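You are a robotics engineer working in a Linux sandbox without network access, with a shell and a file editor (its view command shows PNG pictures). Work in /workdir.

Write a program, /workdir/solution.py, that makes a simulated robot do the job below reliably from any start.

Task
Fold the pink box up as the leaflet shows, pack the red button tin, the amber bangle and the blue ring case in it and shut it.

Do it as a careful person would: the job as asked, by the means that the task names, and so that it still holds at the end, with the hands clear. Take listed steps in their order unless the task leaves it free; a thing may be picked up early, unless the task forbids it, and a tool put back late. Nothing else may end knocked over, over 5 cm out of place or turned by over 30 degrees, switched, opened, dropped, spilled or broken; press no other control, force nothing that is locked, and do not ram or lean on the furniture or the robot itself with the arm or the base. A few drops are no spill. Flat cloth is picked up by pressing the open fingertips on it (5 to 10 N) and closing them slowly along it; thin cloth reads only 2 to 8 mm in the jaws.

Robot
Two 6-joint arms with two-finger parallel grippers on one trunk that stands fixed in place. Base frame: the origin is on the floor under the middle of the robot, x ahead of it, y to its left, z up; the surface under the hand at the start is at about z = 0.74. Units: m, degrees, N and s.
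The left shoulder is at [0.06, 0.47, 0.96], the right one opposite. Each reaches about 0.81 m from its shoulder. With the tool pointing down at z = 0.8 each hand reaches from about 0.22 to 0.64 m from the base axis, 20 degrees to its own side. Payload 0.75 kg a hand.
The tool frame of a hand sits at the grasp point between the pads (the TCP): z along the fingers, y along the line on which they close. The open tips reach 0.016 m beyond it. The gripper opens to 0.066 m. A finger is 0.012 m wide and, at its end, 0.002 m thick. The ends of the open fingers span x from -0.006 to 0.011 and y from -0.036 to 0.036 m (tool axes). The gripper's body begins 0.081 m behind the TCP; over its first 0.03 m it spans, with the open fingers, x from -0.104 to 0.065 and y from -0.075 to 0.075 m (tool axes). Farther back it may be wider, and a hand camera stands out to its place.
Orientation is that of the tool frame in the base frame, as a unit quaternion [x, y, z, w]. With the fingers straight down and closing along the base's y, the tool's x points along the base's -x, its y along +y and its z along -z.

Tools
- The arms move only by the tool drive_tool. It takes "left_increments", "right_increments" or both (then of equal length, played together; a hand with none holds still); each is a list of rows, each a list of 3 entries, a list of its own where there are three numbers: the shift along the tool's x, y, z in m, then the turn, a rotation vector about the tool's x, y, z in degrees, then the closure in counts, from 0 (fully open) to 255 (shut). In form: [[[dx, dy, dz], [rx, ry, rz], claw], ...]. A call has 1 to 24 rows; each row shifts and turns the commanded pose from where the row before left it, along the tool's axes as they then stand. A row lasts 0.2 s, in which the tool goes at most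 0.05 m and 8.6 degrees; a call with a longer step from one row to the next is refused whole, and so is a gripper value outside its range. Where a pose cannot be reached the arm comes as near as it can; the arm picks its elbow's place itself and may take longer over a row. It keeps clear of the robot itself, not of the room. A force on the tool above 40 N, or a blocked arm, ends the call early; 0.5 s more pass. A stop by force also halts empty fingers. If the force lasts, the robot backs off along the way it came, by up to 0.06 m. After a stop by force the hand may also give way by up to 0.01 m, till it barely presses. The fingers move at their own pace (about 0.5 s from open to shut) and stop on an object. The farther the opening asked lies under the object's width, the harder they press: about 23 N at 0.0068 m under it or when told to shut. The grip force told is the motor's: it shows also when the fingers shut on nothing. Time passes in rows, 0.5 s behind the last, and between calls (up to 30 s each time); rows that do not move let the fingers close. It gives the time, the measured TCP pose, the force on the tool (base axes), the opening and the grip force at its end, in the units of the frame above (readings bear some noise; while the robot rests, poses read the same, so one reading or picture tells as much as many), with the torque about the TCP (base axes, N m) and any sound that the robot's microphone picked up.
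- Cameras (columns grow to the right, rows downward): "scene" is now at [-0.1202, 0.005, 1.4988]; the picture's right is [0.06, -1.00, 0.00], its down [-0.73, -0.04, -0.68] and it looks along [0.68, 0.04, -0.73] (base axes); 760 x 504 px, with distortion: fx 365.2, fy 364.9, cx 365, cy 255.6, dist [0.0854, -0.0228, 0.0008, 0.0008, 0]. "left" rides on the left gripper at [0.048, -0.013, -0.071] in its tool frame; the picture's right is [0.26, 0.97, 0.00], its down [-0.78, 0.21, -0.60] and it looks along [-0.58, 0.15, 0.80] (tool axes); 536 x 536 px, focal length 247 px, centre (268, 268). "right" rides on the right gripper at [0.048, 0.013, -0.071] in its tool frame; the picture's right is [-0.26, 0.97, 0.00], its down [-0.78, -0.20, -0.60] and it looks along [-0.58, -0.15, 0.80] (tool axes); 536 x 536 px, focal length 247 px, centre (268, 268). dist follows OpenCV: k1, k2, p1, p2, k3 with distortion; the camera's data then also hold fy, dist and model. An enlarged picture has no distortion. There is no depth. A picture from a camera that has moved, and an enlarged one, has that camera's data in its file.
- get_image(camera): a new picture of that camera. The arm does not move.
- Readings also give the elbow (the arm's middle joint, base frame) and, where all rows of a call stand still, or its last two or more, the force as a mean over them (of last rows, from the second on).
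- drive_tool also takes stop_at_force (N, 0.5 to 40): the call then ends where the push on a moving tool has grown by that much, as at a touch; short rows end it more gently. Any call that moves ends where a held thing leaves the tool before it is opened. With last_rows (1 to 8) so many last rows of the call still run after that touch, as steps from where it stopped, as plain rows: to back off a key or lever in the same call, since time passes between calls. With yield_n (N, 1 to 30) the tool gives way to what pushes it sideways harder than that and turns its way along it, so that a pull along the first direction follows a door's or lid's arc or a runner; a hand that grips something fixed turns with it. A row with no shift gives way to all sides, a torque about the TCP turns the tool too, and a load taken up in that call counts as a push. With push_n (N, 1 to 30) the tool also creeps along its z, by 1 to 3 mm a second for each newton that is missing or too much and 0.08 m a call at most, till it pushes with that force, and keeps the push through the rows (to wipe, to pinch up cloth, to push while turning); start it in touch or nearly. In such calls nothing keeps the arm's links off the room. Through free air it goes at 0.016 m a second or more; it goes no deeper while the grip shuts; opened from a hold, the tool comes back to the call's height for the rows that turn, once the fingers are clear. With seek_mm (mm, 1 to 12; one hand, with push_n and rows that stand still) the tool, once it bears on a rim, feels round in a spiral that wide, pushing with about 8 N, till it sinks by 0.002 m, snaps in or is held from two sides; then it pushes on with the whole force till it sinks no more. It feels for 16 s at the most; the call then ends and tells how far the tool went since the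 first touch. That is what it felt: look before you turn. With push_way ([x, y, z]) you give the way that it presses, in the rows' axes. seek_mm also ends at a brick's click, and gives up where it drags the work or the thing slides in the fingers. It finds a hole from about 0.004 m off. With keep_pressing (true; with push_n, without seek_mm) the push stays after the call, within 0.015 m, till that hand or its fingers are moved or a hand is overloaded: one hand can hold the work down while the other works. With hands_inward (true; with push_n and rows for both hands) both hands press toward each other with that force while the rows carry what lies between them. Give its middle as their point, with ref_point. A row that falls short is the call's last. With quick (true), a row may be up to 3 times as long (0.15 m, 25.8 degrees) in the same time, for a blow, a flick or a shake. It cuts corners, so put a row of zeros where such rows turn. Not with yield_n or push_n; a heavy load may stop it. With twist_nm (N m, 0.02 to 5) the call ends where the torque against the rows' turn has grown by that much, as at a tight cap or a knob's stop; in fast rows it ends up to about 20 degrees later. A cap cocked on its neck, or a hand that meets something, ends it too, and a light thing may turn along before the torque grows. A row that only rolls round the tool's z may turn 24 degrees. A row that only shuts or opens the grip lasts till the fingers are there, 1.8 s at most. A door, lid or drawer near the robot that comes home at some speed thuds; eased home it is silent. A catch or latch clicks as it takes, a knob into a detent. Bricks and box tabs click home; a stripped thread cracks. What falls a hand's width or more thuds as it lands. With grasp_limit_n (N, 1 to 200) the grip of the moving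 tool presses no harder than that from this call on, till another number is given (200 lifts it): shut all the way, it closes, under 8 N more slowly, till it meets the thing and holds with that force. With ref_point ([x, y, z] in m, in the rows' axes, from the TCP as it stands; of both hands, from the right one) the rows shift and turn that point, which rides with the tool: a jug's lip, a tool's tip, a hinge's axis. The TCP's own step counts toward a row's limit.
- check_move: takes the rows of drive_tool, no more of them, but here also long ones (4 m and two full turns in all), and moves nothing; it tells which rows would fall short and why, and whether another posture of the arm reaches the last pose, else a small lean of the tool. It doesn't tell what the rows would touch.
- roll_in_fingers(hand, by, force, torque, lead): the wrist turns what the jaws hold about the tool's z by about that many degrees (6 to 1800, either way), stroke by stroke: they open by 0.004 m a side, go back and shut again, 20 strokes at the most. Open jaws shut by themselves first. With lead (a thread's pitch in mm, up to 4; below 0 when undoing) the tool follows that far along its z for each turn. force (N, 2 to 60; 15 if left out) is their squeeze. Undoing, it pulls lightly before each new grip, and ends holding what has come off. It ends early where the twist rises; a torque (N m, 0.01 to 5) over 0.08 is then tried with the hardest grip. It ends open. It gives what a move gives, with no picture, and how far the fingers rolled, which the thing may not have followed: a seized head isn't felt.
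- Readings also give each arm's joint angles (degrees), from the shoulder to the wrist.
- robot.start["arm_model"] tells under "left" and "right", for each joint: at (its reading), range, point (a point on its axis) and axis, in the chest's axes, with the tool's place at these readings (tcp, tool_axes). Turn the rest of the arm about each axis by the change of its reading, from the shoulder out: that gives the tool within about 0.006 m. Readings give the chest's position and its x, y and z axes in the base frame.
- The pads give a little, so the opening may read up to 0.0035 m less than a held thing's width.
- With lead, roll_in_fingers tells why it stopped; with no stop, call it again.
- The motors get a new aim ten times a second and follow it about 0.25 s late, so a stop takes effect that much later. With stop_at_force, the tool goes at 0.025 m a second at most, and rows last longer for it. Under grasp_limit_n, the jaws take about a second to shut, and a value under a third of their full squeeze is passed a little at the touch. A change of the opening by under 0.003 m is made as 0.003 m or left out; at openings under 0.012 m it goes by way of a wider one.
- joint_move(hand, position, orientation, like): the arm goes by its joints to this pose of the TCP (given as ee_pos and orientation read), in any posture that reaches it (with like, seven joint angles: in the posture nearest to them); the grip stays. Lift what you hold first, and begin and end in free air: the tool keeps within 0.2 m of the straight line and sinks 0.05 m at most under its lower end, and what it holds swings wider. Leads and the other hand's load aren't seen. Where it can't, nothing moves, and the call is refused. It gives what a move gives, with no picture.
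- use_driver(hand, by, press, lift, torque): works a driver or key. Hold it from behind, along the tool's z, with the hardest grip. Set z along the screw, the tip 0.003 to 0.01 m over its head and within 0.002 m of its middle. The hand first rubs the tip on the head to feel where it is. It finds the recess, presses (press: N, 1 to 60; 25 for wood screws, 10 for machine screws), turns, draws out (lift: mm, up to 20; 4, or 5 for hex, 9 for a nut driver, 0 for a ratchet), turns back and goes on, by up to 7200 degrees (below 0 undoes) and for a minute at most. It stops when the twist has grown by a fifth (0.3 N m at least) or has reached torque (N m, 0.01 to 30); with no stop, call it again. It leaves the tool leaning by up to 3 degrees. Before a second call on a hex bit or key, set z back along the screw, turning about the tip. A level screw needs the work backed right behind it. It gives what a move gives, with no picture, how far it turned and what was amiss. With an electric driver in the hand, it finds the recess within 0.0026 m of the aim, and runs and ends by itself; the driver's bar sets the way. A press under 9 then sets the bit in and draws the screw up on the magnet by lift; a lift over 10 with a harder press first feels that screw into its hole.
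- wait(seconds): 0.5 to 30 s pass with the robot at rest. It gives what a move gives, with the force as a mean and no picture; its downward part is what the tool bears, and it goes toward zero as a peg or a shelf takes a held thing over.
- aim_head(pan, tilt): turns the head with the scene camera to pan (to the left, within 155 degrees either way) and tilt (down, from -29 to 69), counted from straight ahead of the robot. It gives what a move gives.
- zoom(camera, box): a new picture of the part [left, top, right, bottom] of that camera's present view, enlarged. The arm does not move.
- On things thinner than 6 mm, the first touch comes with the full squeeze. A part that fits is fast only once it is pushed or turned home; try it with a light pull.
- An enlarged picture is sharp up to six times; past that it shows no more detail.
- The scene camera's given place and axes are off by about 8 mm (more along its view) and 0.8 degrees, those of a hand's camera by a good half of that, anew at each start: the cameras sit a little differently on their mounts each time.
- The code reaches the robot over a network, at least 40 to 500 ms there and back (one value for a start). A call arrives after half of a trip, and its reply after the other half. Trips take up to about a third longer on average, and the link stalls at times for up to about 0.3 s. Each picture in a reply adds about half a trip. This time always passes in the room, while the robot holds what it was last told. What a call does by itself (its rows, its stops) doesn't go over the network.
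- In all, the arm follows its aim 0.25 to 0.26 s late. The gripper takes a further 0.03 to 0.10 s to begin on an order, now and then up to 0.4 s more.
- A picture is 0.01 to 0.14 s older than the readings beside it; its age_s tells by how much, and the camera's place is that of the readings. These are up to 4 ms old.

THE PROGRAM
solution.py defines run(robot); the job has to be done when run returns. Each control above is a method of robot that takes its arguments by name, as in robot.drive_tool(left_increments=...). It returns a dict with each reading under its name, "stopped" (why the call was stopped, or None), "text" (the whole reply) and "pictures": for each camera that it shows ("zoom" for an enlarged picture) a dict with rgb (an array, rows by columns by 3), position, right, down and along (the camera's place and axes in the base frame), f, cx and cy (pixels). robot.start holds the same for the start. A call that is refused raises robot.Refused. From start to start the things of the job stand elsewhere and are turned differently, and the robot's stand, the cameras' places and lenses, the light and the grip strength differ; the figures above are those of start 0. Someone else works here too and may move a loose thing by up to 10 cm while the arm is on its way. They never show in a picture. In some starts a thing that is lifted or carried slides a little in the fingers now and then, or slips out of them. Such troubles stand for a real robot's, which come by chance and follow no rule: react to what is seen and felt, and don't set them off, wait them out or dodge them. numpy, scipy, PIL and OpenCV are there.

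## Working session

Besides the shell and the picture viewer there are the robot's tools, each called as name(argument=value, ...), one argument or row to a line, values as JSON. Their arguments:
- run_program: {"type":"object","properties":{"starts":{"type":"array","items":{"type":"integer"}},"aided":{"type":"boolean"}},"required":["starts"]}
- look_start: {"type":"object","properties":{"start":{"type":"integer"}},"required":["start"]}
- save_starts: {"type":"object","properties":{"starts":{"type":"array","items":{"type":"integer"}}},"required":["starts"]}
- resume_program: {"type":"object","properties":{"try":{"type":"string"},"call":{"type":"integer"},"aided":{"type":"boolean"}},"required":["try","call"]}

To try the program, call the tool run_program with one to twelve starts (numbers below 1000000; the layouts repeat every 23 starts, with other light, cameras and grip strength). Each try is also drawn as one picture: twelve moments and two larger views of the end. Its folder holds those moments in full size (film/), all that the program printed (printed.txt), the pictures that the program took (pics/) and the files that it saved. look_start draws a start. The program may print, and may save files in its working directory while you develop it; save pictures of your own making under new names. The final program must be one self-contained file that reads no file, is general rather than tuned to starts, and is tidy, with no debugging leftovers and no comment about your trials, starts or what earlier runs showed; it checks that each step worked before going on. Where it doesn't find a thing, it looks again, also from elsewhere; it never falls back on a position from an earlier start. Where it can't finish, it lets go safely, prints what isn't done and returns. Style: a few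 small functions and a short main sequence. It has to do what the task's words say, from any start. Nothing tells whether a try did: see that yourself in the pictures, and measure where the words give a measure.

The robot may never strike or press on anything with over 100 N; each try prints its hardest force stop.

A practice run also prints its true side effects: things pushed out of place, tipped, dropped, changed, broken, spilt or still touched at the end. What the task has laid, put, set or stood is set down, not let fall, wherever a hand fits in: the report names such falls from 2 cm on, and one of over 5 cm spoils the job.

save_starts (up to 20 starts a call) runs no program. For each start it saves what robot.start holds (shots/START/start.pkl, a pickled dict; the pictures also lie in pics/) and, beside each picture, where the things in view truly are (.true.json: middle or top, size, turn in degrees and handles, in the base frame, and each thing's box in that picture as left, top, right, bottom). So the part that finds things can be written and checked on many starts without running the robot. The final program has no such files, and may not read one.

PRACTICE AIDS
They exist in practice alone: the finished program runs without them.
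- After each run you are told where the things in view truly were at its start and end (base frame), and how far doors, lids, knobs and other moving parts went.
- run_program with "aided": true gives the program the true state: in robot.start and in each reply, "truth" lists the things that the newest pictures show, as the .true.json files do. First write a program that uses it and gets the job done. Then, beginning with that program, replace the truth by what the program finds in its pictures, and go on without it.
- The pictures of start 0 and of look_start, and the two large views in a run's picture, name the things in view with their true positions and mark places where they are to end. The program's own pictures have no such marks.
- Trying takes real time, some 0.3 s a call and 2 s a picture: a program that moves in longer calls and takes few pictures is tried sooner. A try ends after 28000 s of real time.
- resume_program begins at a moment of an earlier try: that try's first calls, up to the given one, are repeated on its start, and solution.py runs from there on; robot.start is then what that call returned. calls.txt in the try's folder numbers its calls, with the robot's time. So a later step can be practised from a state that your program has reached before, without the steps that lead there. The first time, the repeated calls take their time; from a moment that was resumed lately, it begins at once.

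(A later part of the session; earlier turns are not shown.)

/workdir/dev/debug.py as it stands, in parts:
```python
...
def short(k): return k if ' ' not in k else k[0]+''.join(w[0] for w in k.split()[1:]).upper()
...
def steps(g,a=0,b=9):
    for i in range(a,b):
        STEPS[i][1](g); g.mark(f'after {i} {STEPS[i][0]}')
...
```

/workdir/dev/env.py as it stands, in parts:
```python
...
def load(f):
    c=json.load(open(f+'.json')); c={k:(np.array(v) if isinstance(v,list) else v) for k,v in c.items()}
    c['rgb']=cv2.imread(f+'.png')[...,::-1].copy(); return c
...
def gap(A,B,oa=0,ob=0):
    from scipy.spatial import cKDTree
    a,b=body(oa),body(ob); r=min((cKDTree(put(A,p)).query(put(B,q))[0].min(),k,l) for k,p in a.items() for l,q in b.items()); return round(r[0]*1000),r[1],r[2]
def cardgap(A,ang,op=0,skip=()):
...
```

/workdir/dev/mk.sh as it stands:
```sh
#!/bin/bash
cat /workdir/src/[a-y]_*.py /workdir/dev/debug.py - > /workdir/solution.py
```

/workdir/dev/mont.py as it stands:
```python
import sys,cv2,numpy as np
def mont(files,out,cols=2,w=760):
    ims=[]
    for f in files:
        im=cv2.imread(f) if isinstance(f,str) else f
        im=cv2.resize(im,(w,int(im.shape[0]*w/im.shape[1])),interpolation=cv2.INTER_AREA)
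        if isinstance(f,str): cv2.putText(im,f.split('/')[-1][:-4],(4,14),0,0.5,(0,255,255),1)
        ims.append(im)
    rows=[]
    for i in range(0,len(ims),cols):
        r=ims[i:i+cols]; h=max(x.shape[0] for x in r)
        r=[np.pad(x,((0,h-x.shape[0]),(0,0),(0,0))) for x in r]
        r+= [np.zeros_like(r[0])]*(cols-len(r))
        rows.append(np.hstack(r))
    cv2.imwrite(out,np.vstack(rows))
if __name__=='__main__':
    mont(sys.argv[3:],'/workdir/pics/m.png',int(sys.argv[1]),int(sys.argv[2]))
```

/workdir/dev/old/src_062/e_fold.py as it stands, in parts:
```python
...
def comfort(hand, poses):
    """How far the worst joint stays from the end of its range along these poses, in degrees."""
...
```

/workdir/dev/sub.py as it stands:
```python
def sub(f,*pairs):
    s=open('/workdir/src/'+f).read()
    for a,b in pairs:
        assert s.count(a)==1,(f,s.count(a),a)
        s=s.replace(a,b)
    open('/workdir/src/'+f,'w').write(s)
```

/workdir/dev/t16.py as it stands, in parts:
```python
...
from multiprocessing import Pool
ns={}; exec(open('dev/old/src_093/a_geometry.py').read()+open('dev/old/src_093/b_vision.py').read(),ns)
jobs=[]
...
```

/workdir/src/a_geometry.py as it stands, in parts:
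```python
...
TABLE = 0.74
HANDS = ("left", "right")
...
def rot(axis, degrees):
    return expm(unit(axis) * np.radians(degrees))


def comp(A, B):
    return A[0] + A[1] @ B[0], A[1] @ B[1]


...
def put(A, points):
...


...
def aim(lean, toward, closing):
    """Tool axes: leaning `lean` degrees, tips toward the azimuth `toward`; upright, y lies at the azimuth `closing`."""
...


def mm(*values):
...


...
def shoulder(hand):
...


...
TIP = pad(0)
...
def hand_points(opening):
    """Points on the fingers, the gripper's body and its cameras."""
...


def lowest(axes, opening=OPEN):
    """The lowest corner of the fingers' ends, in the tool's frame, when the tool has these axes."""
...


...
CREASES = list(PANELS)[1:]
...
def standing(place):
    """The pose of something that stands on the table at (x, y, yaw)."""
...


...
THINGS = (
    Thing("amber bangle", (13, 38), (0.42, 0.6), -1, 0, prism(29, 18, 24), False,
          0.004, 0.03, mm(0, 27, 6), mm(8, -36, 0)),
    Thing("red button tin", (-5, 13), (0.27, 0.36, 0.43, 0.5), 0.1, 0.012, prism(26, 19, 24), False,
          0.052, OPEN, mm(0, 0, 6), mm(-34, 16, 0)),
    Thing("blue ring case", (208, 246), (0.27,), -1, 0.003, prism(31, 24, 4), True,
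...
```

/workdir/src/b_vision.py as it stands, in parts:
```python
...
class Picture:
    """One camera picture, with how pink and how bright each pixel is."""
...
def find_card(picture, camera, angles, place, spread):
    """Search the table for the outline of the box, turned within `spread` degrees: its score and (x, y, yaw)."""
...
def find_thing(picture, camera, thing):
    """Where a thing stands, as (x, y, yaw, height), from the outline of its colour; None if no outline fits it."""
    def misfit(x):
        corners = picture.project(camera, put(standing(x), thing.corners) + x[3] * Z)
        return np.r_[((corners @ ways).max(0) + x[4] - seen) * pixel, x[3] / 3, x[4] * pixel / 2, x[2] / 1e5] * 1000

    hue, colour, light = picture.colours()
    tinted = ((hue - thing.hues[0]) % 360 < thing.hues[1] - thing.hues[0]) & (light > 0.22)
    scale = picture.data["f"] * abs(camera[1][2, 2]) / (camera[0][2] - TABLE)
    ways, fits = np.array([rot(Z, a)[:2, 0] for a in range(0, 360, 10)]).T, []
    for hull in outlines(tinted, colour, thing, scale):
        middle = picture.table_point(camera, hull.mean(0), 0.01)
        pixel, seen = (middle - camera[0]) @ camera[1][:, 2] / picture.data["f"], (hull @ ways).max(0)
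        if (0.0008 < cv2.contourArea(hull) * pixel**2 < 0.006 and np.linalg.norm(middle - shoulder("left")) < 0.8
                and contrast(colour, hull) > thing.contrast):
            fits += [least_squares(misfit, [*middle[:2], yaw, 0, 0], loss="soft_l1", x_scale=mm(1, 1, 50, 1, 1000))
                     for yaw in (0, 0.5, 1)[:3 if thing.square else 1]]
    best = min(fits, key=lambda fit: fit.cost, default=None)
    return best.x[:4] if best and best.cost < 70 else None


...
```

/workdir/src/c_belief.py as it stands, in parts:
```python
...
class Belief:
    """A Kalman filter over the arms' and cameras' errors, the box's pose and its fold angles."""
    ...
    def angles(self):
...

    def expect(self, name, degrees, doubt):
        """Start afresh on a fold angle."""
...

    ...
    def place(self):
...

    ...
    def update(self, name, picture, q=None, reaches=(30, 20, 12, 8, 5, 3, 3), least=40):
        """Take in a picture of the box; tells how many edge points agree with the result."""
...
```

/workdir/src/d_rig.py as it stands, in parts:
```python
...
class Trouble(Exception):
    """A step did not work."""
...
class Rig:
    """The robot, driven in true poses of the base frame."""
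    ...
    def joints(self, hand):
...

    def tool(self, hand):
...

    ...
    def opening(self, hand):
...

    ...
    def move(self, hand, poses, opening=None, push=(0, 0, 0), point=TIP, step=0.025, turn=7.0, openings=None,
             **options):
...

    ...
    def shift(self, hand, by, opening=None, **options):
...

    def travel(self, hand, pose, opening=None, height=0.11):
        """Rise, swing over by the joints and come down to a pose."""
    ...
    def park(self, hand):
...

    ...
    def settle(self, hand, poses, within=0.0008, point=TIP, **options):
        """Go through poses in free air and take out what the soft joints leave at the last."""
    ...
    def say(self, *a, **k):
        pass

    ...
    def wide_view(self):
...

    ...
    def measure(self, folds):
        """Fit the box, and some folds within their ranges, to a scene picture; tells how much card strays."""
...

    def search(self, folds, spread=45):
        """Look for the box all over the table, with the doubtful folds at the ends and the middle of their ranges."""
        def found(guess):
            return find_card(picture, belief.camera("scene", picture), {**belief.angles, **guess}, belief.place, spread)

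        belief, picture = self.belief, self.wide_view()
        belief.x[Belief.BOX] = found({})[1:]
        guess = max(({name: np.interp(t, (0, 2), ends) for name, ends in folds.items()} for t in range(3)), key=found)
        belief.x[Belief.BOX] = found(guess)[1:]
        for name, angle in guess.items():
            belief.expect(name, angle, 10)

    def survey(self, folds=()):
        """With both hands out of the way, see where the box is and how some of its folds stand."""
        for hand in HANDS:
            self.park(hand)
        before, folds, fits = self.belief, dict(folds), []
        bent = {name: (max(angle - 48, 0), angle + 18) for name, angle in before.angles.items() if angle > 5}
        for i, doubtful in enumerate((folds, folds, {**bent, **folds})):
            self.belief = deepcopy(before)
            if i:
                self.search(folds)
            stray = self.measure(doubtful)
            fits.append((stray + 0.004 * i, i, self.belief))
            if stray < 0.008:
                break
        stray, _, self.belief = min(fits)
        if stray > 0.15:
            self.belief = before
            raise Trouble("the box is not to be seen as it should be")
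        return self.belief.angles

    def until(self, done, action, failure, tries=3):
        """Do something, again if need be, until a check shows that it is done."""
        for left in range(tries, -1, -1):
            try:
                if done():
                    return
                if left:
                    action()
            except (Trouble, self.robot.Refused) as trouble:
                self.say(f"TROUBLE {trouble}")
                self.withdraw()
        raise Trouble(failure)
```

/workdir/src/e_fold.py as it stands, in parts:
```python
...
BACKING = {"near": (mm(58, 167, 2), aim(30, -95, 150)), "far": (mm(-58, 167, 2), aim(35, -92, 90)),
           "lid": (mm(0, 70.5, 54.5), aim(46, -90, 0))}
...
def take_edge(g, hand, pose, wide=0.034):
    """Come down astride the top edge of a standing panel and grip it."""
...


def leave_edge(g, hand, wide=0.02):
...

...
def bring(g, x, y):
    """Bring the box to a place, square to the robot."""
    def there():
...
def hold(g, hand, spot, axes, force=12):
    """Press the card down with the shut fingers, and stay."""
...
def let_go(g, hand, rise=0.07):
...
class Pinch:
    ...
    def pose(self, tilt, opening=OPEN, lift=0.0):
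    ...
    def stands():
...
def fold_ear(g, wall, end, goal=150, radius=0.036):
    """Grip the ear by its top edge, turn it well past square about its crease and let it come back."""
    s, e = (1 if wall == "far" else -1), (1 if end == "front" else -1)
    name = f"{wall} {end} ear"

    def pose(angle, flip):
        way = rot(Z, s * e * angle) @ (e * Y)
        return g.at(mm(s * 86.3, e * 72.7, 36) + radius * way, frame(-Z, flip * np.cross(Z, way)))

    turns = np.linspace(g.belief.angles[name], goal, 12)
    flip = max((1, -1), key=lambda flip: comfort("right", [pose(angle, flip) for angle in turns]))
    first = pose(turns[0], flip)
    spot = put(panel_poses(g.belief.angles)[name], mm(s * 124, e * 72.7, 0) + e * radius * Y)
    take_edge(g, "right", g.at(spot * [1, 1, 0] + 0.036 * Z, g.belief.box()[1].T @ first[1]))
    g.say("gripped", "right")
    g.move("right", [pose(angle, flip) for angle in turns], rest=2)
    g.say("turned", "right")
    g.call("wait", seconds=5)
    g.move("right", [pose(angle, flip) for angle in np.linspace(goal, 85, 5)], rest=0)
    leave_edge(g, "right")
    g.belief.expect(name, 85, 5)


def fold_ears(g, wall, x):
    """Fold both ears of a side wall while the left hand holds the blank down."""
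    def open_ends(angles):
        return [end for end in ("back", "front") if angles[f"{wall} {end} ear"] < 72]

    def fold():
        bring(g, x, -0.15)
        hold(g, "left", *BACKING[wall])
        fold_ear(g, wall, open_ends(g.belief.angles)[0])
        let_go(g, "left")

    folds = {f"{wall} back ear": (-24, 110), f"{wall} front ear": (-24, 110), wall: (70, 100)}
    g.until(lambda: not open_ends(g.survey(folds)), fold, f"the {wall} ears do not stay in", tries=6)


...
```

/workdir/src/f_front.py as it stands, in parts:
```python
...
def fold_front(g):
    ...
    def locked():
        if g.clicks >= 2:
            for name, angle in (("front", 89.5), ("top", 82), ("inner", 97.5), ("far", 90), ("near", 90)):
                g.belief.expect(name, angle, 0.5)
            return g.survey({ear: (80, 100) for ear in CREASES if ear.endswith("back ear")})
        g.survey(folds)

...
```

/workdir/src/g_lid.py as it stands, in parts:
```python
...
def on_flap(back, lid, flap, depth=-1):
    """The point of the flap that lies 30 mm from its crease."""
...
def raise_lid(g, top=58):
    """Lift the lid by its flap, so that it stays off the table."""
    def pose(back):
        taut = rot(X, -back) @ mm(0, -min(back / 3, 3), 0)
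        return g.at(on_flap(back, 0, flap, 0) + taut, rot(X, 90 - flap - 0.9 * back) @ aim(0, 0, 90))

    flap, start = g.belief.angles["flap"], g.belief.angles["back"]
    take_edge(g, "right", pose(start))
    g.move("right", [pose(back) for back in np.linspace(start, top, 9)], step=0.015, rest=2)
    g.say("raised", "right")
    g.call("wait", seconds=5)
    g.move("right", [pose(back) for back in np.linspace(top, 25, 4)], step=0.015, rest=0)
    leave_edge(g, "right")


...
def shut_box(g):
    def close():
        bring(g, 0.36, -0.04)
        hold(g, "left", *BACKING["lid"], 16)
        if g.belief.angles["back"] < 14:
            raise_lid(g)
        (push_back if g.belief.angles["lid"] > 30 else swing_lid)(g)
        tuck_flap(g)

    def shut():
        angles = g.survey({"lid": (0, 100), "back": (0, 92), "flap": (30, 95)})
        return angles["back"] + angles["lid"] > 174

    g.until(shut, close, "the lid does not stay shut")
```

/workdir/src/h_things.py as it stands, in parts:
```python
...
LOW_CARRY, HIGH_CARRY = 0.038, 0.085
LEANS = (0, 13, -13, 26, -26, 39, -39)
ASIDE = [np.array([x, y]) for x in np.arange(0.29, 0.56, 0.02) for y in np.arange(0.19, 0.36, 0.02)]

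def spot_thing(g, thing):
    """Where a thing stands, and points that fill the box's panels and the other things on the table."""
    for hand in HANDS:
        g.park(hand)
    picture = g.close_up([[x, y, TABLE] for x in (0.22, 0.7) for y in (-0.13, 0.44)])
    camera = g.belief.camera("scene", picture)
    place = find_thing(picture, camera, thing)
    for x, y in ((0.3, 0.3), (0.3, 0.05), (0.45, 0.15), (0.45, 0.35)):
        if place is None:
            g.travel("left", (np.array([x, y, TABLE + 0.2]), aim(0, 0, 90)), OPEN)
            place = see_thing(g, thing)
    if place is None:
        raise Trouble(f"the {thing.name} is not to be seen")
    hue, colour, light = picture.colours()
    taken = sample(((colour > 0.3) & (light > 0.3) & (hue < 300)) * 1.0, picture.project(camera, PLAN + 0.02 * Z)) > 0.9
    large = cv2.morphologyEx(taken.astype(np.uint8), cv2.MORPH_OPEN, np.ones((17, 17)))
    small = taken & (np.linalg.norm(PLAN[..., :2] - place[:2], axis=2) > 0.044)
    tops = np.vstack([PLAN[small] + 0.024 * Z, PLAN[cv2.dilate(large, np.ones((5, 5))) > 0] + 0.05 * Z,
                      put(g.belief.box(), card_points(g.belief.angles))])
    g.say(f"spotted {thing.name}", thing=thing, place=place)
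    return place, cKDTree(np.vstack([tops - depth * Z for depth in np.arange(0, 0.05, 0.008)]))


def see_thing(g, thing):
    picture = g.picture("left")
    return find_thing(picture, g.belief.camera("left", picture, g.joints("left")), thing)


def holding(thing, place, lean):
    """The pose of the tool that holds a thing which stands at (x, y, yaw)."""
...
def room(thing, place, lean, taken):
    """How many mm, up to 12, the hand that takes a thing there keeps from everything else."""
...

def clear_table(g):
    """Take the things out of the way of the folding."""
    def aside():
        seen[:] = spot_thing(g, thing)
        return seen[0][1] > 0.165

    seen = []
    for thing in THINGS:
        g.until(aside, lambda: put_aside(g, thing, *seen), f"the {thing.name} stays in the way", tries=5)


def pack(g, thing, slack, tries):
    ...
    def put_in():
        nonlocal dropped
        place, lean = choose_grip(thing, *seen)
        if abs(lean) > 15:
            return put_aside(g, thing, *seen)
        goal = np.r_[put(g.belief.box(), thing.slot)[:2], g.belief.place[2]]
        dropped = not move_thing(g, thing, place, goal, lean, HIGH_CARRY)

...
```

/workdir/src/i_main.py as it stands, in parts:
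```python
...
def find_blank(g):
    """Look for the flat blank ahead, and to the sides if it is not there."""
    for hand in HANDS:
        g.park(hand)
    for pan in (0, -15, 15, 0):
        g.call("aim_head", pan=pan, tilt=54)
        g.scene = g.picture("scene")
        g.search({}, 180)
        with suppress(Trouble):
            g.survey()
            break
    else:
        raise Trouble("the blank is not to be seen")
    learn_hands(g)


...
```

```bash
cd /workdir && d=$(ls -d runs/* | tail -1); cut -c1-170 $d/log.txt; python3 dev/mont.py 2 700 $(ls $d/pics/*zoom.png | tail -9 | sed -n '1p;4p;6p;9p')
```

```text
816 measured 478 0.92 0.000 <lid -0/0> <back 0/-0> <flap 57/56> at[350  31   0]  box[3 0 1]-1 
817 measured 457 0.92 0.000  at[350  31   0]  box[3 0 1]-1 
830 measured 465 0.92 0.000  at[358 -39   1]  box[2 0 1]-1 
832 hold    l [ 1.  72.8 55.1] F[-0.  1. 19.] op0/26  box[2 0 1]-1 
-0 {'back': -0.0, 'lid': 0.1, 'nBE': 85.3, 'fBE': 85.0, 'near': 89.6, 'far': 89.4, 'top': 91.5} 0 [ 0.7  0.4 -0.4]
7 {'back': -0.0, 'lid': 2.7, 'nBE': 85.3, 'fBE': 85.0, 'near': 89.6, 'far': 89.4, 'top': 91.5} 1 [ 1.8  3.6 -2.8]
14 {'back': -0.0, 'lid': 5.1, 'nBE': 85.3, 'fBE': 85.0, 'near': 89.6, 'far': 89.4, 'top': 91.5} 2 [ 0.4  2.1 -4. ]
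22 {'back': -0.0, 'lid': 8.6, 'nBE': 85.3, 'fBE': 85.0, 'near': 89.6, 'far': 89.4, 'top': 91.5} 2 [ 0.4  1.3 -3.5]
29 {'back': -0.0, 'lid': 11.2, 'nBE': 85.3, 'fBE': 85.0, 'near': 89.6, 'far': 89.4, 'top': 91.5} 2 [ 0.6  1.5 -4. ]
36 {'back': -0.0, 'lid': 12.2, 'nBE': 85.3, 'fBE': 85.0, 'near': 89.6, 'far': 89.4, 'top': 91.5} 2 [-1.8 -1.5 -0.4]
43 {'back': -0.0, 'lid': 12.6, 'nBE': 85.3, 'fBE': 85.0, 'near': 89.6, 'far': 89.4, 'top': 91.5} 2 [-2.4 -2.6 -1. ]
51 {'back': -0.0, 'lid': 12.6, 'nBE': 85.3, 'fBE': 85.0, 'near': 89.6, 'far': 89.4, 'top': 91.5} 2 [-2.7 -2.7 -1.3]
58 {'back': -0.0, 'lid': 12.6, 'nBE': 85.3, 'fBE': 85.0, 'near': 89.6, 'far': 89.4, 'top': 91.5} 1 [-2.5 -4.1  0. ]
== mark end call 854 t 2066.6
```

View /workdir/pics/m.png

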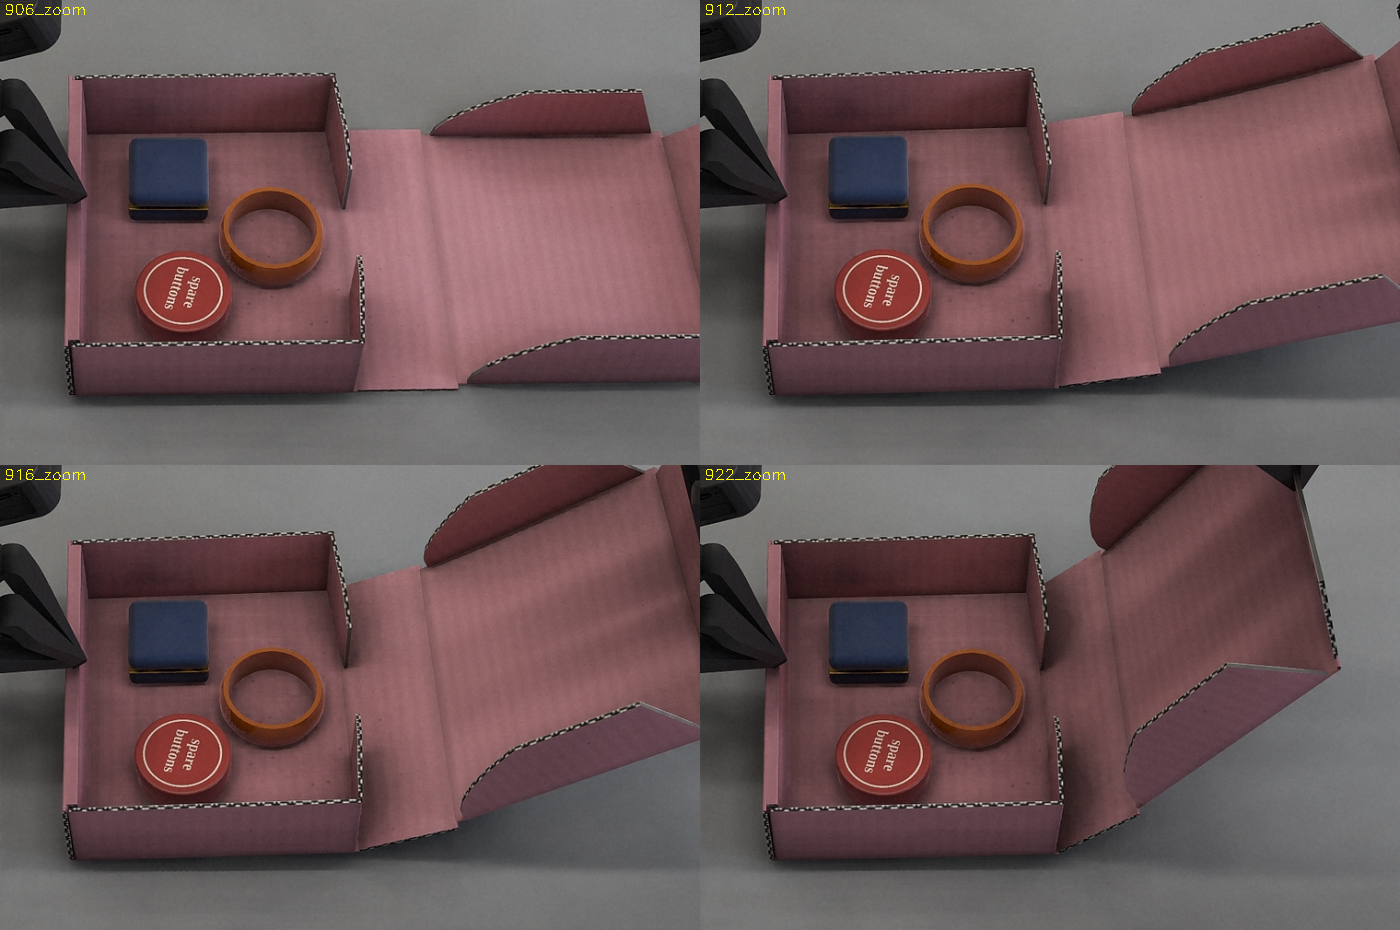

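```bash
cd /workdir && cat dev/env.py; cat src/c_belief.py | sed -n 1,200p; nproc
```

```text
import os,json,sys,glob;os.chdir('/tmp')
for f in sorted(glob.glob('/workdir/src/[a-y]_*.py'))+['/workdir/dev/debug.py']: exec(compile(open(f).read(),f,'exec'))
os.chdir('/workdir'); sys.path.insert(0,'/workdir/dev')
from mont import mont
def load(f):
    c=json.load(open(f+'.json')); c={k:(np.array(v) if isinstance(v,list) else v) for k,v in c.items()}
    c['rgb']=cv2.imread(f+'.png')[...,::-1].copy(); return c
def body(op=OPEN):
    def box(x0,x1,y0,y1,b0,b1):
        g=np.stack(np.meshgrid(np.linspace(x0,x1,int((x1-x0)/6)+2),np.linspace(y0,y1,int((y1-y0)/6)+2),np.linspace(b0,b1,int((b1-b0)/6)+2)),-1).reshape(-1,3); g[:,2]=16-g[:,2]; return g/1000
    P={'rail':box(-35,35,-77,77,90,140),'cube':box(30,66,-20,20,68,100),'d405':box(-118,-35,-25,25,120,180),'wrist':box(-35,35,-35,35,140,250)}
    P['fing']=np.vstack([finger(s,op,l)[4:] for s in(1,-1) for l in np.arange(0.001,0.075,0.004)])
    return P
def gap(A,B,oa=0,ob=0):
    from scipy.spatial import cKDTree
    a,b=body(oa),body(ob); r=min((cKDTree(put(A,p)).query(put(B,q))[0].min(),k,l) for k,p in a.items() for l,q in b.items()); return round(r[0]*1000),r[1],r[2]
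def cardgap(A,ang,op=0,skip=()):
    from scipy.spatial import cKDTree
    out={}
    for k,T in panel_poses(ang).items():
        if k in skip: continue
        o=PANELS[k][3]; c=o.mean(0); t=cKDTree(put(T,np.vstack([c+(RIMS[k][0]-c)*f for f in np.linspace(0.05,1,12)])))
        for l,q in body(op).items():
            d=t.query(put(A,q))[0].min()*1000
            if d<8: out[short(k)+':'+l]=round(d)
    return out
# ---------------------------------------------------------------- what the robot believes


class Belief:
    """A Kalman filter over the arms' and cameras' errors, the box's pose and its fold angles."""

    JOINTS = {"left": slice(0, 6), "right": slice(6, 12)}
    SHIFT = {"left": slice(12, 15), "right": slice(15, 18)}
    CAMERA = {"left": slice(18, 24), "right": slice(24, 30), "scene": slice(30, 36)}
    BOX, FOLDS = slice(36, 39), slice(39, 39 + len(CREASES))

    def __init__(self):
        arm, mount = np.radians([1, 1, 1.3, 3.5, 1.5, 3.5]), mm(0.7, 0.7, 0.7, 5, 5, 5)
        self.P = np.diag(np.r_[arm, arm, [0.001] * 6, mount, mount, mm(6, 6, 12, 14, 14, 14),
                               0.04, 0.04, 0.1, [0.002] * len(CREASES)] ** 2)
        self.x = np.zeros(len(self.P))
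        self.mount = {}

    def box(self, x=None):
        return standing((self.x if x is None else x)[self.BOX])

    @property
    def angles(self):
        return dict(zip(CREASES, np.degrees(self.x[self.FOLDS])))

    def expect(self, name, degrees, doubt):
        """Start afresh on a fold angle."""
        i = self.FOLDS.start + CREASES.index(name)
        self.P[i], self.P[:, i] = 0, 0
        self.x[i], self.P[i, i] = np.radians(degrees), np.radians(doubt) ** 2

    @property
    def place(self):
        return self.x[self.BOX].copy()

    def trust_scene(self):
        """From now on take the scene camera's pose as known."""
        self.P[self.CAMERA["scene"]], self.P[:, self.CAMERA["scene"]] = 0, 0

    def doubt_box(self, metres):
        self.P[self.BOX, self.BOX] += np.diag(np.array([metres, metres, 6 * metres]) ** 2)

    def tool(self, hand, q, x=None):
        """Where the tool is when its joints read so."""
        x = self.x if x is None else x
        p, R = chain(hand, q + np.degrees(x[self.JOINTS[hand]]))[2]
        return p + x[self.SHIFT[hand]], R

    def joints(self, hand, pose, like):
        """What the joints read when the tool is truly at a pose."""
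        q = joints_for(hand, (pose[0] - self.x[self.SHIFT[hand]], pose[1]), like)[0]
        return q - np.degrees(self.x[self.JOINTS[hand]])

    def camera(self, name, picture, q=None, x=None):
        """The true pose of the camera that took a picture."""
        x = self.x if x is None else x
        pose = picture.pose if name == "scene" else comp(self.tool(name, q, x), self.mount[name])
        return nudge(pose, x[self.CAMERA[name]])

    def view(self, name, picture, q=None, x=None):
        """The same in the box frame."""
        return comp(inv(self.box(x)), self.camera(name, picture, q, x))

    def update(self, name, picture, q=None, reaches=(30, 20, 12, 8, 5, 3, 3), least=40):
        """Take in a picture of the box; tells how many edge points agree with the result."""
        now, steps = self.view(name, picture, q), np.eye(len(self.x))
        G = np.stack([change(now, self.view(name, picture, q, self.x + 1e-4 * d)) / 1e-4 for d in steps], 1)
        G = np.vstack([G, steps[self.FOLDS]])
        slack = mm(0.5, 0.5, 0.5, 1, 1, 1) if name == "scene" else mm(0.8, 0.8, 0.8, 4, 4, 4)
        before = G @ self.P @ G.T + np.diag(np.r_[slack, [0.003] * len(CREASES)] ** 2)
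        y, after, agree = fit_card(picture, now, self.angles, before, reaches)
        if agree >= least:
            gain = self.P @ G.T @ np.linalg.inv(before)
            self.x = self.x + gain @ y
            self.P = self.P - gain @ (before - after) @ gain.T
        return agree


2
```

```bash
cd /workdir && cat > dev/eartest.py <<'E'
exec(open('/workdir/dev/env.py').read())
import pickle
cv2.setNumThreads(1)
mode=sys.argv[1]; errs=[]
for f in sorted(sum([glob.glob(a+'/fit_*.pkl') for a in sys.argv[2:]],[])):
    data,before,folds,truth=pickle.load(open(f,'rb'))
    if len(folds)!=3 or not list(folds)[0].endswith('back ear'): continue
    pic=Picture(dict(data,rgb=cv2.imdecode(data['rgb'],1)))
    g=Rig.__new__(Rig); g.belief=Belief(); g.belief.__dict__.update(before); g.close_up=lambda p:pic
    k=list(folds)
    if 'w' in mode: folds={k[2]:folds[k[2]],k[0]:folds[k[0]],k[1]:folds[k[1]]}
    if 'n' in mode:
        for e in k[:2]: folds[e]=(-24,110 if g.belief.angles[e]>30 else 30)
    g.measure(folds)
    e=[g.belief.angles[n]-truth[n] for n in k[:2]]; errs+=e
    if max(map(abs,e))>9: print(mode,f[5:],' '.join(f"<{short(n)} {g.belief.angles[n]:.0f}/{truth[n]:.0f}>" for n in k),flush=True)
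print(mode,len(errs),np.std(errs))
E
(timeout 560 python3 dev/eartest.py w 'runs/112_*' 'runs/103_*' > /tmp/w.txt 2>&1 &  timeout 560 python3 dev/eartest.py o 'runs/112_*' 'runs/103_*' > /tmp/o.txt 2>&1; wait); cat /tmp/o.txt /tmp/w.txt
```

```text
o 112_start39/fit_311.pkl <nBE 84/85> <nFE 94/-0> <near 86/84>
o 178 7.296507199461274
w 178 1.9886840374719894
```

```bash
cd /workdir && cat > /tmp/e.py <<'E'
exec(open('dev/sub.py').read())
s=open('src/d_rig.py').read()
a=s.index('    def search(self'); b=s.index('    def until(self')
s=s[:a]+'''    def search(self, folds, spread=45):
        """Look for the box all over the table, trying the doubtful folds across their ranges; the likeliest beliefs."""
        belief, picture, found = self.belief, self.wide_view(), []
        camera = belief.camera("scene", picture)
        for values in product(*(np.linspace(*ends, 4) for ends in folds.values())):
            guess = dict(zip(folds, values))
            found.append((find_card(picture, camera, {**belief.angles, **guess}, belief.place, spread), guess))
        beliefs = []
        for (_, *place), guess in sorted(found, key=lambda item: -item[0][0])[:12]:
            if all(np.linalg.norm(other.place[:2] - place[:2]) > 0.01 for other in beliefs):
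                beliefs.append(deepcopy(belief))
                beliefs[-1].x[Belief.BOX] = place
                for name, angle in guess.items():
                    beliefs[-1].expect(name, angle, 10)
        return beliefs[:3]

    def survey(self, folds=()):
        """With both hands out of the way, see where the box is and how some of its folds stand."""
        def fit(start, doubtful, cost):
            self.belief = deepcopy(start)
            try:
                fits.append((self.measure(doubtful) + cost, self.belief))
            finally:
                self.belief = before
            fits.sort(key=lambda item: item[0])

        for hand in HANDS:
            self.park(hand)
        before, folds, fits = self.belief, dict(folds), []
        fit(before, folds, 0)
        if fits[0][0] > 0.008:
            starts = self.search(folds)
            for start in starts:
                fit(start, folds, 0.004)
            if fits[0][0] > 0.012:
                bent = {name: (max(angle - 48, 0), angle + 18) for name, angle in before.angles.items()
                        if angle > 5 and name not in before.locked}
                fit(starts[0], {**bent, **folds}, 0.008)
        if fits[0][0] > 0.15:
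            raise Trouble("the box is not to be seen as it should be")
        self.belief = fits[0][1]
        return self.belief.angles

'''+s[b:]
open('src/d_rig.py','w').write(s)
sub('c_belief.py',('        self.mount = {}\n','        self.mount, self.locked = {}, ()\n'))
sub('i_main.py',('        g.search({}, 180)\n','        g.belief = g.search({}, 180)[0]\n'))
sub('f_front.py',('''                g.belief.expect(name, angle, 0.5)
''','''                g.belief.expect(name, angle, 0.5)
            g.belief.locked = ("front", "top", "inner", "far", "near", "far front ear", "near front ear")
'''))
sub('e_fold.py',
('''    g.say("gripped", "right")
''','''    g.say("gripped", "right")
    g.belief.expect(name, 85, 5)
'''),
('''    leave_edge(g, "right")
    g.belief.expect(name, 85, 5)
''','''    leave_edge(g, "right")
'''),
('''    def fold():
        bring(g, x, -0.15)
''','''    def folded():
        ears = {name: (-24, 110 if angle > 20 else 30) for name, angle in g.belief.angles.items()
                if name.startswith(wall) and name.endswith("ear")}
        return not open_ends(g.survey({wall: (70, 100), **ears}))

    def fold():
        bring(g, x, -0.15)
'''),
('''    folds = {f"{wall} back ear": (-24, 110), f"{wall} front ear": (-24, 110), wall: (70, 100)}
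    g.until(lambda: not open_ends(g.survey(folds)), fold, f"the {wall} ears do not stay in", tries=6)
''','''    g.until(folded, fold, f"the {wall} ears do not stay in", tries=6)
'''))
sub('g_lid.py',
('''    """Lift the lid by its flap, so that it stays off the table."""''','''    """Hold the floor down beside the things and lift the lid by its flap, so that it stays off the table."""'''),
('''    take_edge(g, "right", pose(start))
''','''    hold(g, "left", mm(-50, -40, 2), aim(12, -90, 90), 14)
    take_edge(g, "right", pose(start))
'''),
('''    leave_edge(g, "right")


def pusher''','''    leave_edge(g, "right")
    g.park("right")
    let_go(g, "left", 0.09)


def pusher'''),
('''        hold(g, "left", *BACKING["lid"], 16)
        if g.belief.angles["back"] < 14:
            raise_lid(g)
''','''        if g.belief.angles["back"] < 14 and g.belief.angles["lid"] < 30:
            return raise_lid(g)
        hold(g, "left", *BACKING["lid"], 16)
'''),
('''"the lid does not stay shut")''','''"the lid does not stay shut", tries=6)'''))
E
python3 /tmp/e.py; cat dev/sub.py; cat > /tmp/t.py <<'E'
exec(open('/workdir/dev/env.py').read())
ang={n:90 for n in CREASES}; ang.update(back=0,lid=0,flap=55,top=86,inner=94)
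B=standing([0.36,-0.04,0])
for lean,tw,cl in ((12,-90,90),(12,-90,0),(12,-90,180),(0,-90,90),(20,-90,0),(15,-110,90),(12,-90,-90),(12,-90,45),(12,-90,135)):
    ax=aim(lean,tw,cl); A=(mm(-50,-40,2)-ax@lowest(ax,0),ax)
    gaps=[]
    for back in (0,20,40,58):
        R=rot(X,90-55-0.9*back)@aim(0,0,90); P=(on_flap(back,0,55,0)-R@TIP,R)
        gaps.append(gap(A,P)[0])
    print(lean,tw,cl,round(comfort('left',[comp(B,A)])),gaps,cardgap(A,dict(ang,back=58),skip=('floor',)),cardgap(A,dict(ang,back=48,lid=25),skip=('floor',)))
E
python3 /tmp/t.py
```

```text
def sub(f,*pairs):
    s=open('/workdir/src/'+f).read()
    for a,b in pairs:
        assert s.count(a)==1,(f,s.count(a),a)
        s=s.replace(a,b)
    open('/workdir/src/'+f,'w').write(s)
12 -90 90 11 [181, 140, 105, 42] {'nW:rail': 1} {'nW:rail': 0}
12 -90 0 10 [138, 92, 44, 27] {'nW:d405': 7} {'lid:d405': 5, 'flap:d405': 4, 'nW:d405': 7}
12 -90 180 11 [193, 162, 115, 42] {} {}
0 -90 90 -7 [159, 120, 69, 6] {'nW:rail': 0} {'nW:rail': 0}
20 -90 0 16 [160, 112, 56, 40] {} {'nW:d405': 7}
15 -110 90 11 [185, 145, 107, 51] {'nW:rail': 5} {'nW:rail': 4}
12 -90 -90 12 [181, 140, 105, 42] {'nW:rail': 1} {'nW:rail': 0}
12 -90 45 10 [155, 109, 57, 26] {'near:cube': 6, 'nW:rail': 2} {'near:cube': 6, 'nW:rail': 1}
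12 -90 135 11 [179, 137, 101, 32] {'near:fing': 6, 'nW:cube': 5} {'near:fing': 6, 'nW:cube': 1}
```

```bash
cd /workdir && cat > /tmp/t.py <<'E'
exec(open('/workdir/dev/env.py').read())
th=THINGS[1]
far=cKDTree([[9,9,9]])
def ez(hand,place,lean):
    p,R=holding(th,place,lean); return comfort(hand,[(p,R),(p+HIGH_CARRY*Z,R)])
for hand in HANDS:
    print(hand,'   y=',' '.join(f'{y:5.2f}' for y in np.arange(-0.14,0.3,0.04)))
    for x in np.arange(0.4,0.72,0.04):
        row=[]
        for y in np.arange(-0.14,0.3,0.04):
            row.append(max(ez(hand,np.r_[x,y,t],l) for t in np.radians(np.arange(0,360,30)) for l in LEANS if room(th,np.r_[x,y,t],l,far)>4))
        print(f'x={x:.2f}    ',' '.join(f'{v:5.0f}' for v in row))
print(max(ez('left',np.r_[0.609,-0.041,t],l) for t in np.radians(np.arange(0,360,30)) for l in LEANS))
E
python3 /tmp/t.py; grep -h " aside " runs/10[13]_*/log.txt runs/112_*/log.txt | grep -e " 39 " -e " -39 " | cut -c1-90 | head -20
```

```text
left    y= -0.14 -0.10 -0.06 -0.02  0.02  0.06  0.10  0.14  0.18  0.22  0.26
x=0.40         7    11    18    21    24    27    30    30    34    35    36
x=0.44         1    10    14    18    21    24    27    30    31    33    35
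x=0.48       -10     5    12    13    19    20    24    27    30    30    32
x=0.52       -28    -4     6    12    13    18    22    24    25    28    30
x=0.56       -54   -24    -4     6    12    15    18    21    23    24    25
x=0.60       -81   -53   -25    -4     6    12    14    17    19    21    22
x=0.64      -109   -81   -52   -25    -5     5    10    10    15    16    18
x=0.68      -138  -109   -81   -55   -30   -13    -0     6    10    12    14
right    y= -0.14 -0.10 -0.06 -0.02  0.02  0.06  0.10  0.14  0.18  0.22  0.26
x=0.40        30    30    27    24    21    18    11     7    -4   -32   -69
x=0.44        30    27    24    21    18    14    10     1   -16   -51   -86
x=0.48        27    24    20    19    13    12     5   -10   -37   -71  -105
x=0.52        24    22    18    13    12     6    -4   -28   -60   -92  -126
x=0.56        21    18    15    12     6    -4   -24   -54   -84  -116  -148
x=0.60        17    14    12     6    -4   -25   -53   -81  -110  -140  -172
x=0.64        10    10     5    -5   -25   -52   -81  -109  -137  -166  -197
x=0.68         6    -0   -13   -30   -55   -81  -109  -138  -165  -194  -223
-17.246202610552537
35 aside [0.5886 0.0231 5.7596] [0.49   0.23   7.3304] -39 True 245  box[ 2 -1  1]-0 
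785 aside [0.6775 0.1637 5.7596] [0.55  0.27  5.236] -39 True 264  box[-5 -5  1]-0 
35 aside [0.5907 0.0203 2.618 ] [0.49   0.19   3.1416] 39 True 262  box[0 0 1]-0 
50 aside [ 0.5335 -0.0455  1.6503] [0.55   0.27   1.1267] 39 True 241  box[-2  1  1]-1 
35 aside [0.5888 0.0348 2.0944] [0.45   0.19   3.6652] 39 True 238  box[ 4 -3  1]-0 
44 aside [ 0.6055 -0.0419  2.618 ] [0.53   0.21   4.1888] 39 True 236  box[ 4 -3  1]-0 
62 aside [ 0.6056 -0.0419  2.618 ] [0.53   0.21   4.1888] 39 True 236  box[ 4 -3  1]-0 
80 aside [ 0.6056 -0.0419  2.618 ] [0.53   0.21   4.1888] 39 True 236  box[ 4 -3  1]-0 
98 aside [ 0.6057 -0.0419  2.618 ] [0.53   0.21   4.1888] 39 True 236  box[ 4 -3  1]-0 
```

```bash
cd /workdir && cat > /tmp/e.py <<'E'
exec(open('dev/sub.py').read())
sub('g_lid.py',('aim(12, -90, 90), 14)','aim(20, -90, 180), 14)'))
sub('b_vision.py',('shoulder("left")) < 0.8\n','shoulder("left")) < 0.84\n'))
s=open('src/h_things.py').read()
a=s.index('def see_thing'); b=s.index('def clear_table')
s=s[:a]+'''def see_thing(g, hand, thing):
    picture = g.picture(hand)
    return find_thing(picture, g.belief.camera(hand, picture, g.joints(hand)), thing)


class Grip(NamedTuple):
    """A way to hold a thing; a place is the thing's (x, y, yaw)."""

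    thing: Thing
    hand: str
    lean: float

    def pose(self, place):
        axes = rot(Y, self.lean) @ aim(0, 0, 90)
        return comp(standing(place), (self.thing.grip - axes @ TIP, axes))

    def ease(self, place):
        """How easily the arm holds the thing there and lifts it."""
        p, R = self.pose(place)
        return min(comfort(self.hand, [(p, R), (p + HIGH_CARRY * Z, R)]), 8)

    def room(self, place, taken):
        """How many mm, up to 12, the hand keeps from everything else."""
        points = put(self.pose(place), hand_points(self.thing.wide))
        trunk = np.maximum(points[:, 0] - 0.175, points[:, 2] - 0.84).min()
        things = taken.query(points, distance_upper_bound=0.02)[0].min()
        return 1000 * min(things, trunk, points[:, 2].min() - TABLE + 0.012, 0.012)

    def holds(self, g):
        return abs(g.opening(self.hand) - self.thing.width) < min(0.7 * self.thing.width, 0.008)


def choose_grip(thing, place, taken):
    """The grip and the way round at which an arm is at ease and has room; the right hand only where the left fails."""
    def merit(choice):
        grip, at = choice
        return (5 * grip.ease(at) + 5 * grip.room(at, taken) - abs(grip.lean) + np.cos(at[2])
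                - 30 * (grip.hand == "right"))

    turns = np.radians(np.arange(0, 360, 90 if thing.square else 30)) + place[2] * thing.square
    hands = HANDS if np.linalg.norm(place[:2] - shoulder("left")[:2]) > 0.7 else ["left"]
    return max(((Grip(thing, hand, lean), np.r_[place[:2], turn]) for hand in hands for turn in turns for lean in LEANS),
               key=merit)


def pick(g, grip, place):
    """Come over a thing, line up on it with the hand's camera and grip it; tells where it stands."""
    thing, hand, _ = grip
    for _ in range(4):
        p, R = grip.pose(place)
        g.travel(hand, (p - 0.055 * R[:, 2], R), thing.wide, height=0.1 if g.arms[hand].pose[0][2] > 0.86 else 0)
        seen = see_thing(g, hand, thing)
        g.say(f"over {thing.name}", thing=thing, place=seen)
        if seen is None:
            break
        if np.linalg.norm(seen[:2] - place[:2]) > 0.03:
            raise Trouble(f"the {thing.name} has moved")
        turn = (seen[2] - place[2] + np.pi / 4) % (np.pi / 2) - np.pi / 4
        off, place = np.linalg.norm(seen[:2] - place[:2]), np.r_[seen[:2], place[2] + turn * thing.square]
        if off < 0.006:
            break
    p, R = grip.pose(place)
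    g.settle(hand, [(p - 0.03 * R[:, 2], R)], within=0.0015)
    g.move(hand, [(p, R)], step=0.01, rest=2)
    g.grip(hand, 0, grasp_limit_n=18, rest=7)
    g.say("picked", hand)
    if not grip.holds(g):
        raise Trouble(f"the {thing.name} is not in the fingers")
    return place


def set_down(g, grip, place, height):
    """Carry the held thing at this height and lower it at a place; tells whether it came all the way down."""
    p, R = grip.pose(place)
    with suppress(Trouble, g.robot.Refused):
        if g.travel(grip.hand, (p + height * Z, R), height=height) and grip.holds(g):
            g.move(grip.hand, [(p + 0.002 * Z, R)], step=0.012, rest=2)
    g.say("set", grip.hand)
    return grip.holds(g) and g.tool(grip.hand)[0][2] < p[2] + 0.016  # it may have slid in the fingers


def move_thing(g, grip, place, goal, height):
    """Take a thing to its goal, or back again where something is in the way; tells whether it was set down there."""
    place = pick(g, grip, place)
    arrived = set_down(g, grip, goal, height)
    if not arrived and grip.holds(g):
        set_down(g, grip, place, HIGH_CARRY)
    g.grip(grip.hand, grip.thing.width + 0.012, grasp_limit_n=200, rest=3)
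    g.shift(grip.hand, -0.07 * g.arms[grip.hand].pose[1][:, 2])
    return arrived


def put_aside(g, grip, place, taken):
    """Move a thing to a free spot within easy reach of the left hand."""
    def merit(goal):
        free = min(taken.query(standing(goal)[0])[0], 0.075)
        far = max(np.linalg.norm(goal[:2] - shoulder("left")[:2]) - 0.53, 0)
        way = np.abs(goal - place) @ [0.04, 0.04, 0.003]
        return 10 * grip.ease(goal) + 10 * grip.room(goal, taken) + 1000 * (free - far - way)

    turns = place[2] + np.radians(range(-90, 91, 30))
    goal = max((np.r_[spot, turn] for spot in ASIDE[grip.hand] for turn in turns), key=merit)
    load = np.vstack([put(grip.pose(np.zeros(3)), hand_points(grip.thing.wide)) - TABLE * Z, grip.thing.corners])
    swept = np.vstack([put(standing(place + t * (goal - place)), load) for t in np.linspace(0, 1, 30)])
    clear = taken.query(swept + (LOW_CARRY - 0.006) * Z)[0].min() > 0.006
    g.say(f"aside {grip.hand} {place} {goal} {grip.lean} {clear} {merit(goal):.0f}")
    move_thing(g, grip, place, goal, LOW_CARRY if clear else HIGH_CARRY)


'''+s[b:]
open('src/h_things.py','w').write(s)
sub('h_things.py',
('ASIDE = [np.array([x, y]) for x in np.arange(0.29, 0.56, 0.02) for y in np.arange(0.19, 0.36, 0.02)]',
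 'ASIDE = {"left": list(product(np.arange(0.29, 0.56, 0.02), np.arange(0.19, 0.36, 0.02))),\n         "right": list(product(np.arange(0.42, 0.53, 0.02), np.arange(-0.04, 0.07, 0.02)))}'),
('see_thing(g, thing)\n    if place','see_thing(g, "left", thing)\n    if place'),
('''    seen = []
    for thing in THINGS:
        g.until(aside, lambda: put_aside(g, thing, *seen), f"the {thing.name} stays in the way", tries=5)
''','''    def move():
        put_aside(g, *choose_grip(thing, *seen), seen[1])

    seen = []
    for thing in THINGS:
        g.until(aside, move, f"the {thing.name} stays in the way", tries=7)
'''),
('''        place, lean = choose_grip(thing, *seen)
        if abs(lean) > 15:
            return put_aside(g, thing, *seen)
''','''        grip, place = choose_grip(thing, *seen)
        if abs(grip.lean) > 15:
            return put_aside(g, grip, place, seen[1])
'''),
('move_thing(g, thing, place, goal, lean, HIGH_CARRY)','move_thing(g, grip, place, goal, HIGH_CARRY)'))
E
python3 /tmp/e.py; cat dev/final.py; python3 -m pyflakes --version 2>/dev/null; dev/mk.sh <<'E'
def main(g): steps(g)
E
```

```text
import glob,re
s=''
for f in sorted(glob.glob('/workdir/src/[a-y]_*.py')): s+=open(f).read().strip('\n')+'\n\n\n'
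s=s.replace('''    def say(self, *a, **k):
        pass

''','')
s=s.replace('''            except (Trouble, self.robot.Refused) as trouble:
                self.say(f"TROUBLE {trouble}")
''','''            except (Trouble, self.robot.Refused):
''')
s=re.sub(r'(?m)^ *(self\.g|self|g)\.(say|mark)\(.*\n','',s).rstrip('\n')+'\n'
assert 'say(' not in s and 'mark(' not in s and 'truth' not in s
compile(s,'solution.py','exec'); open('/workdir/solution.py','w').write(s); print(len(s.split('\n')),'lines; longest',max(map(len,s.split('\n'))))
```

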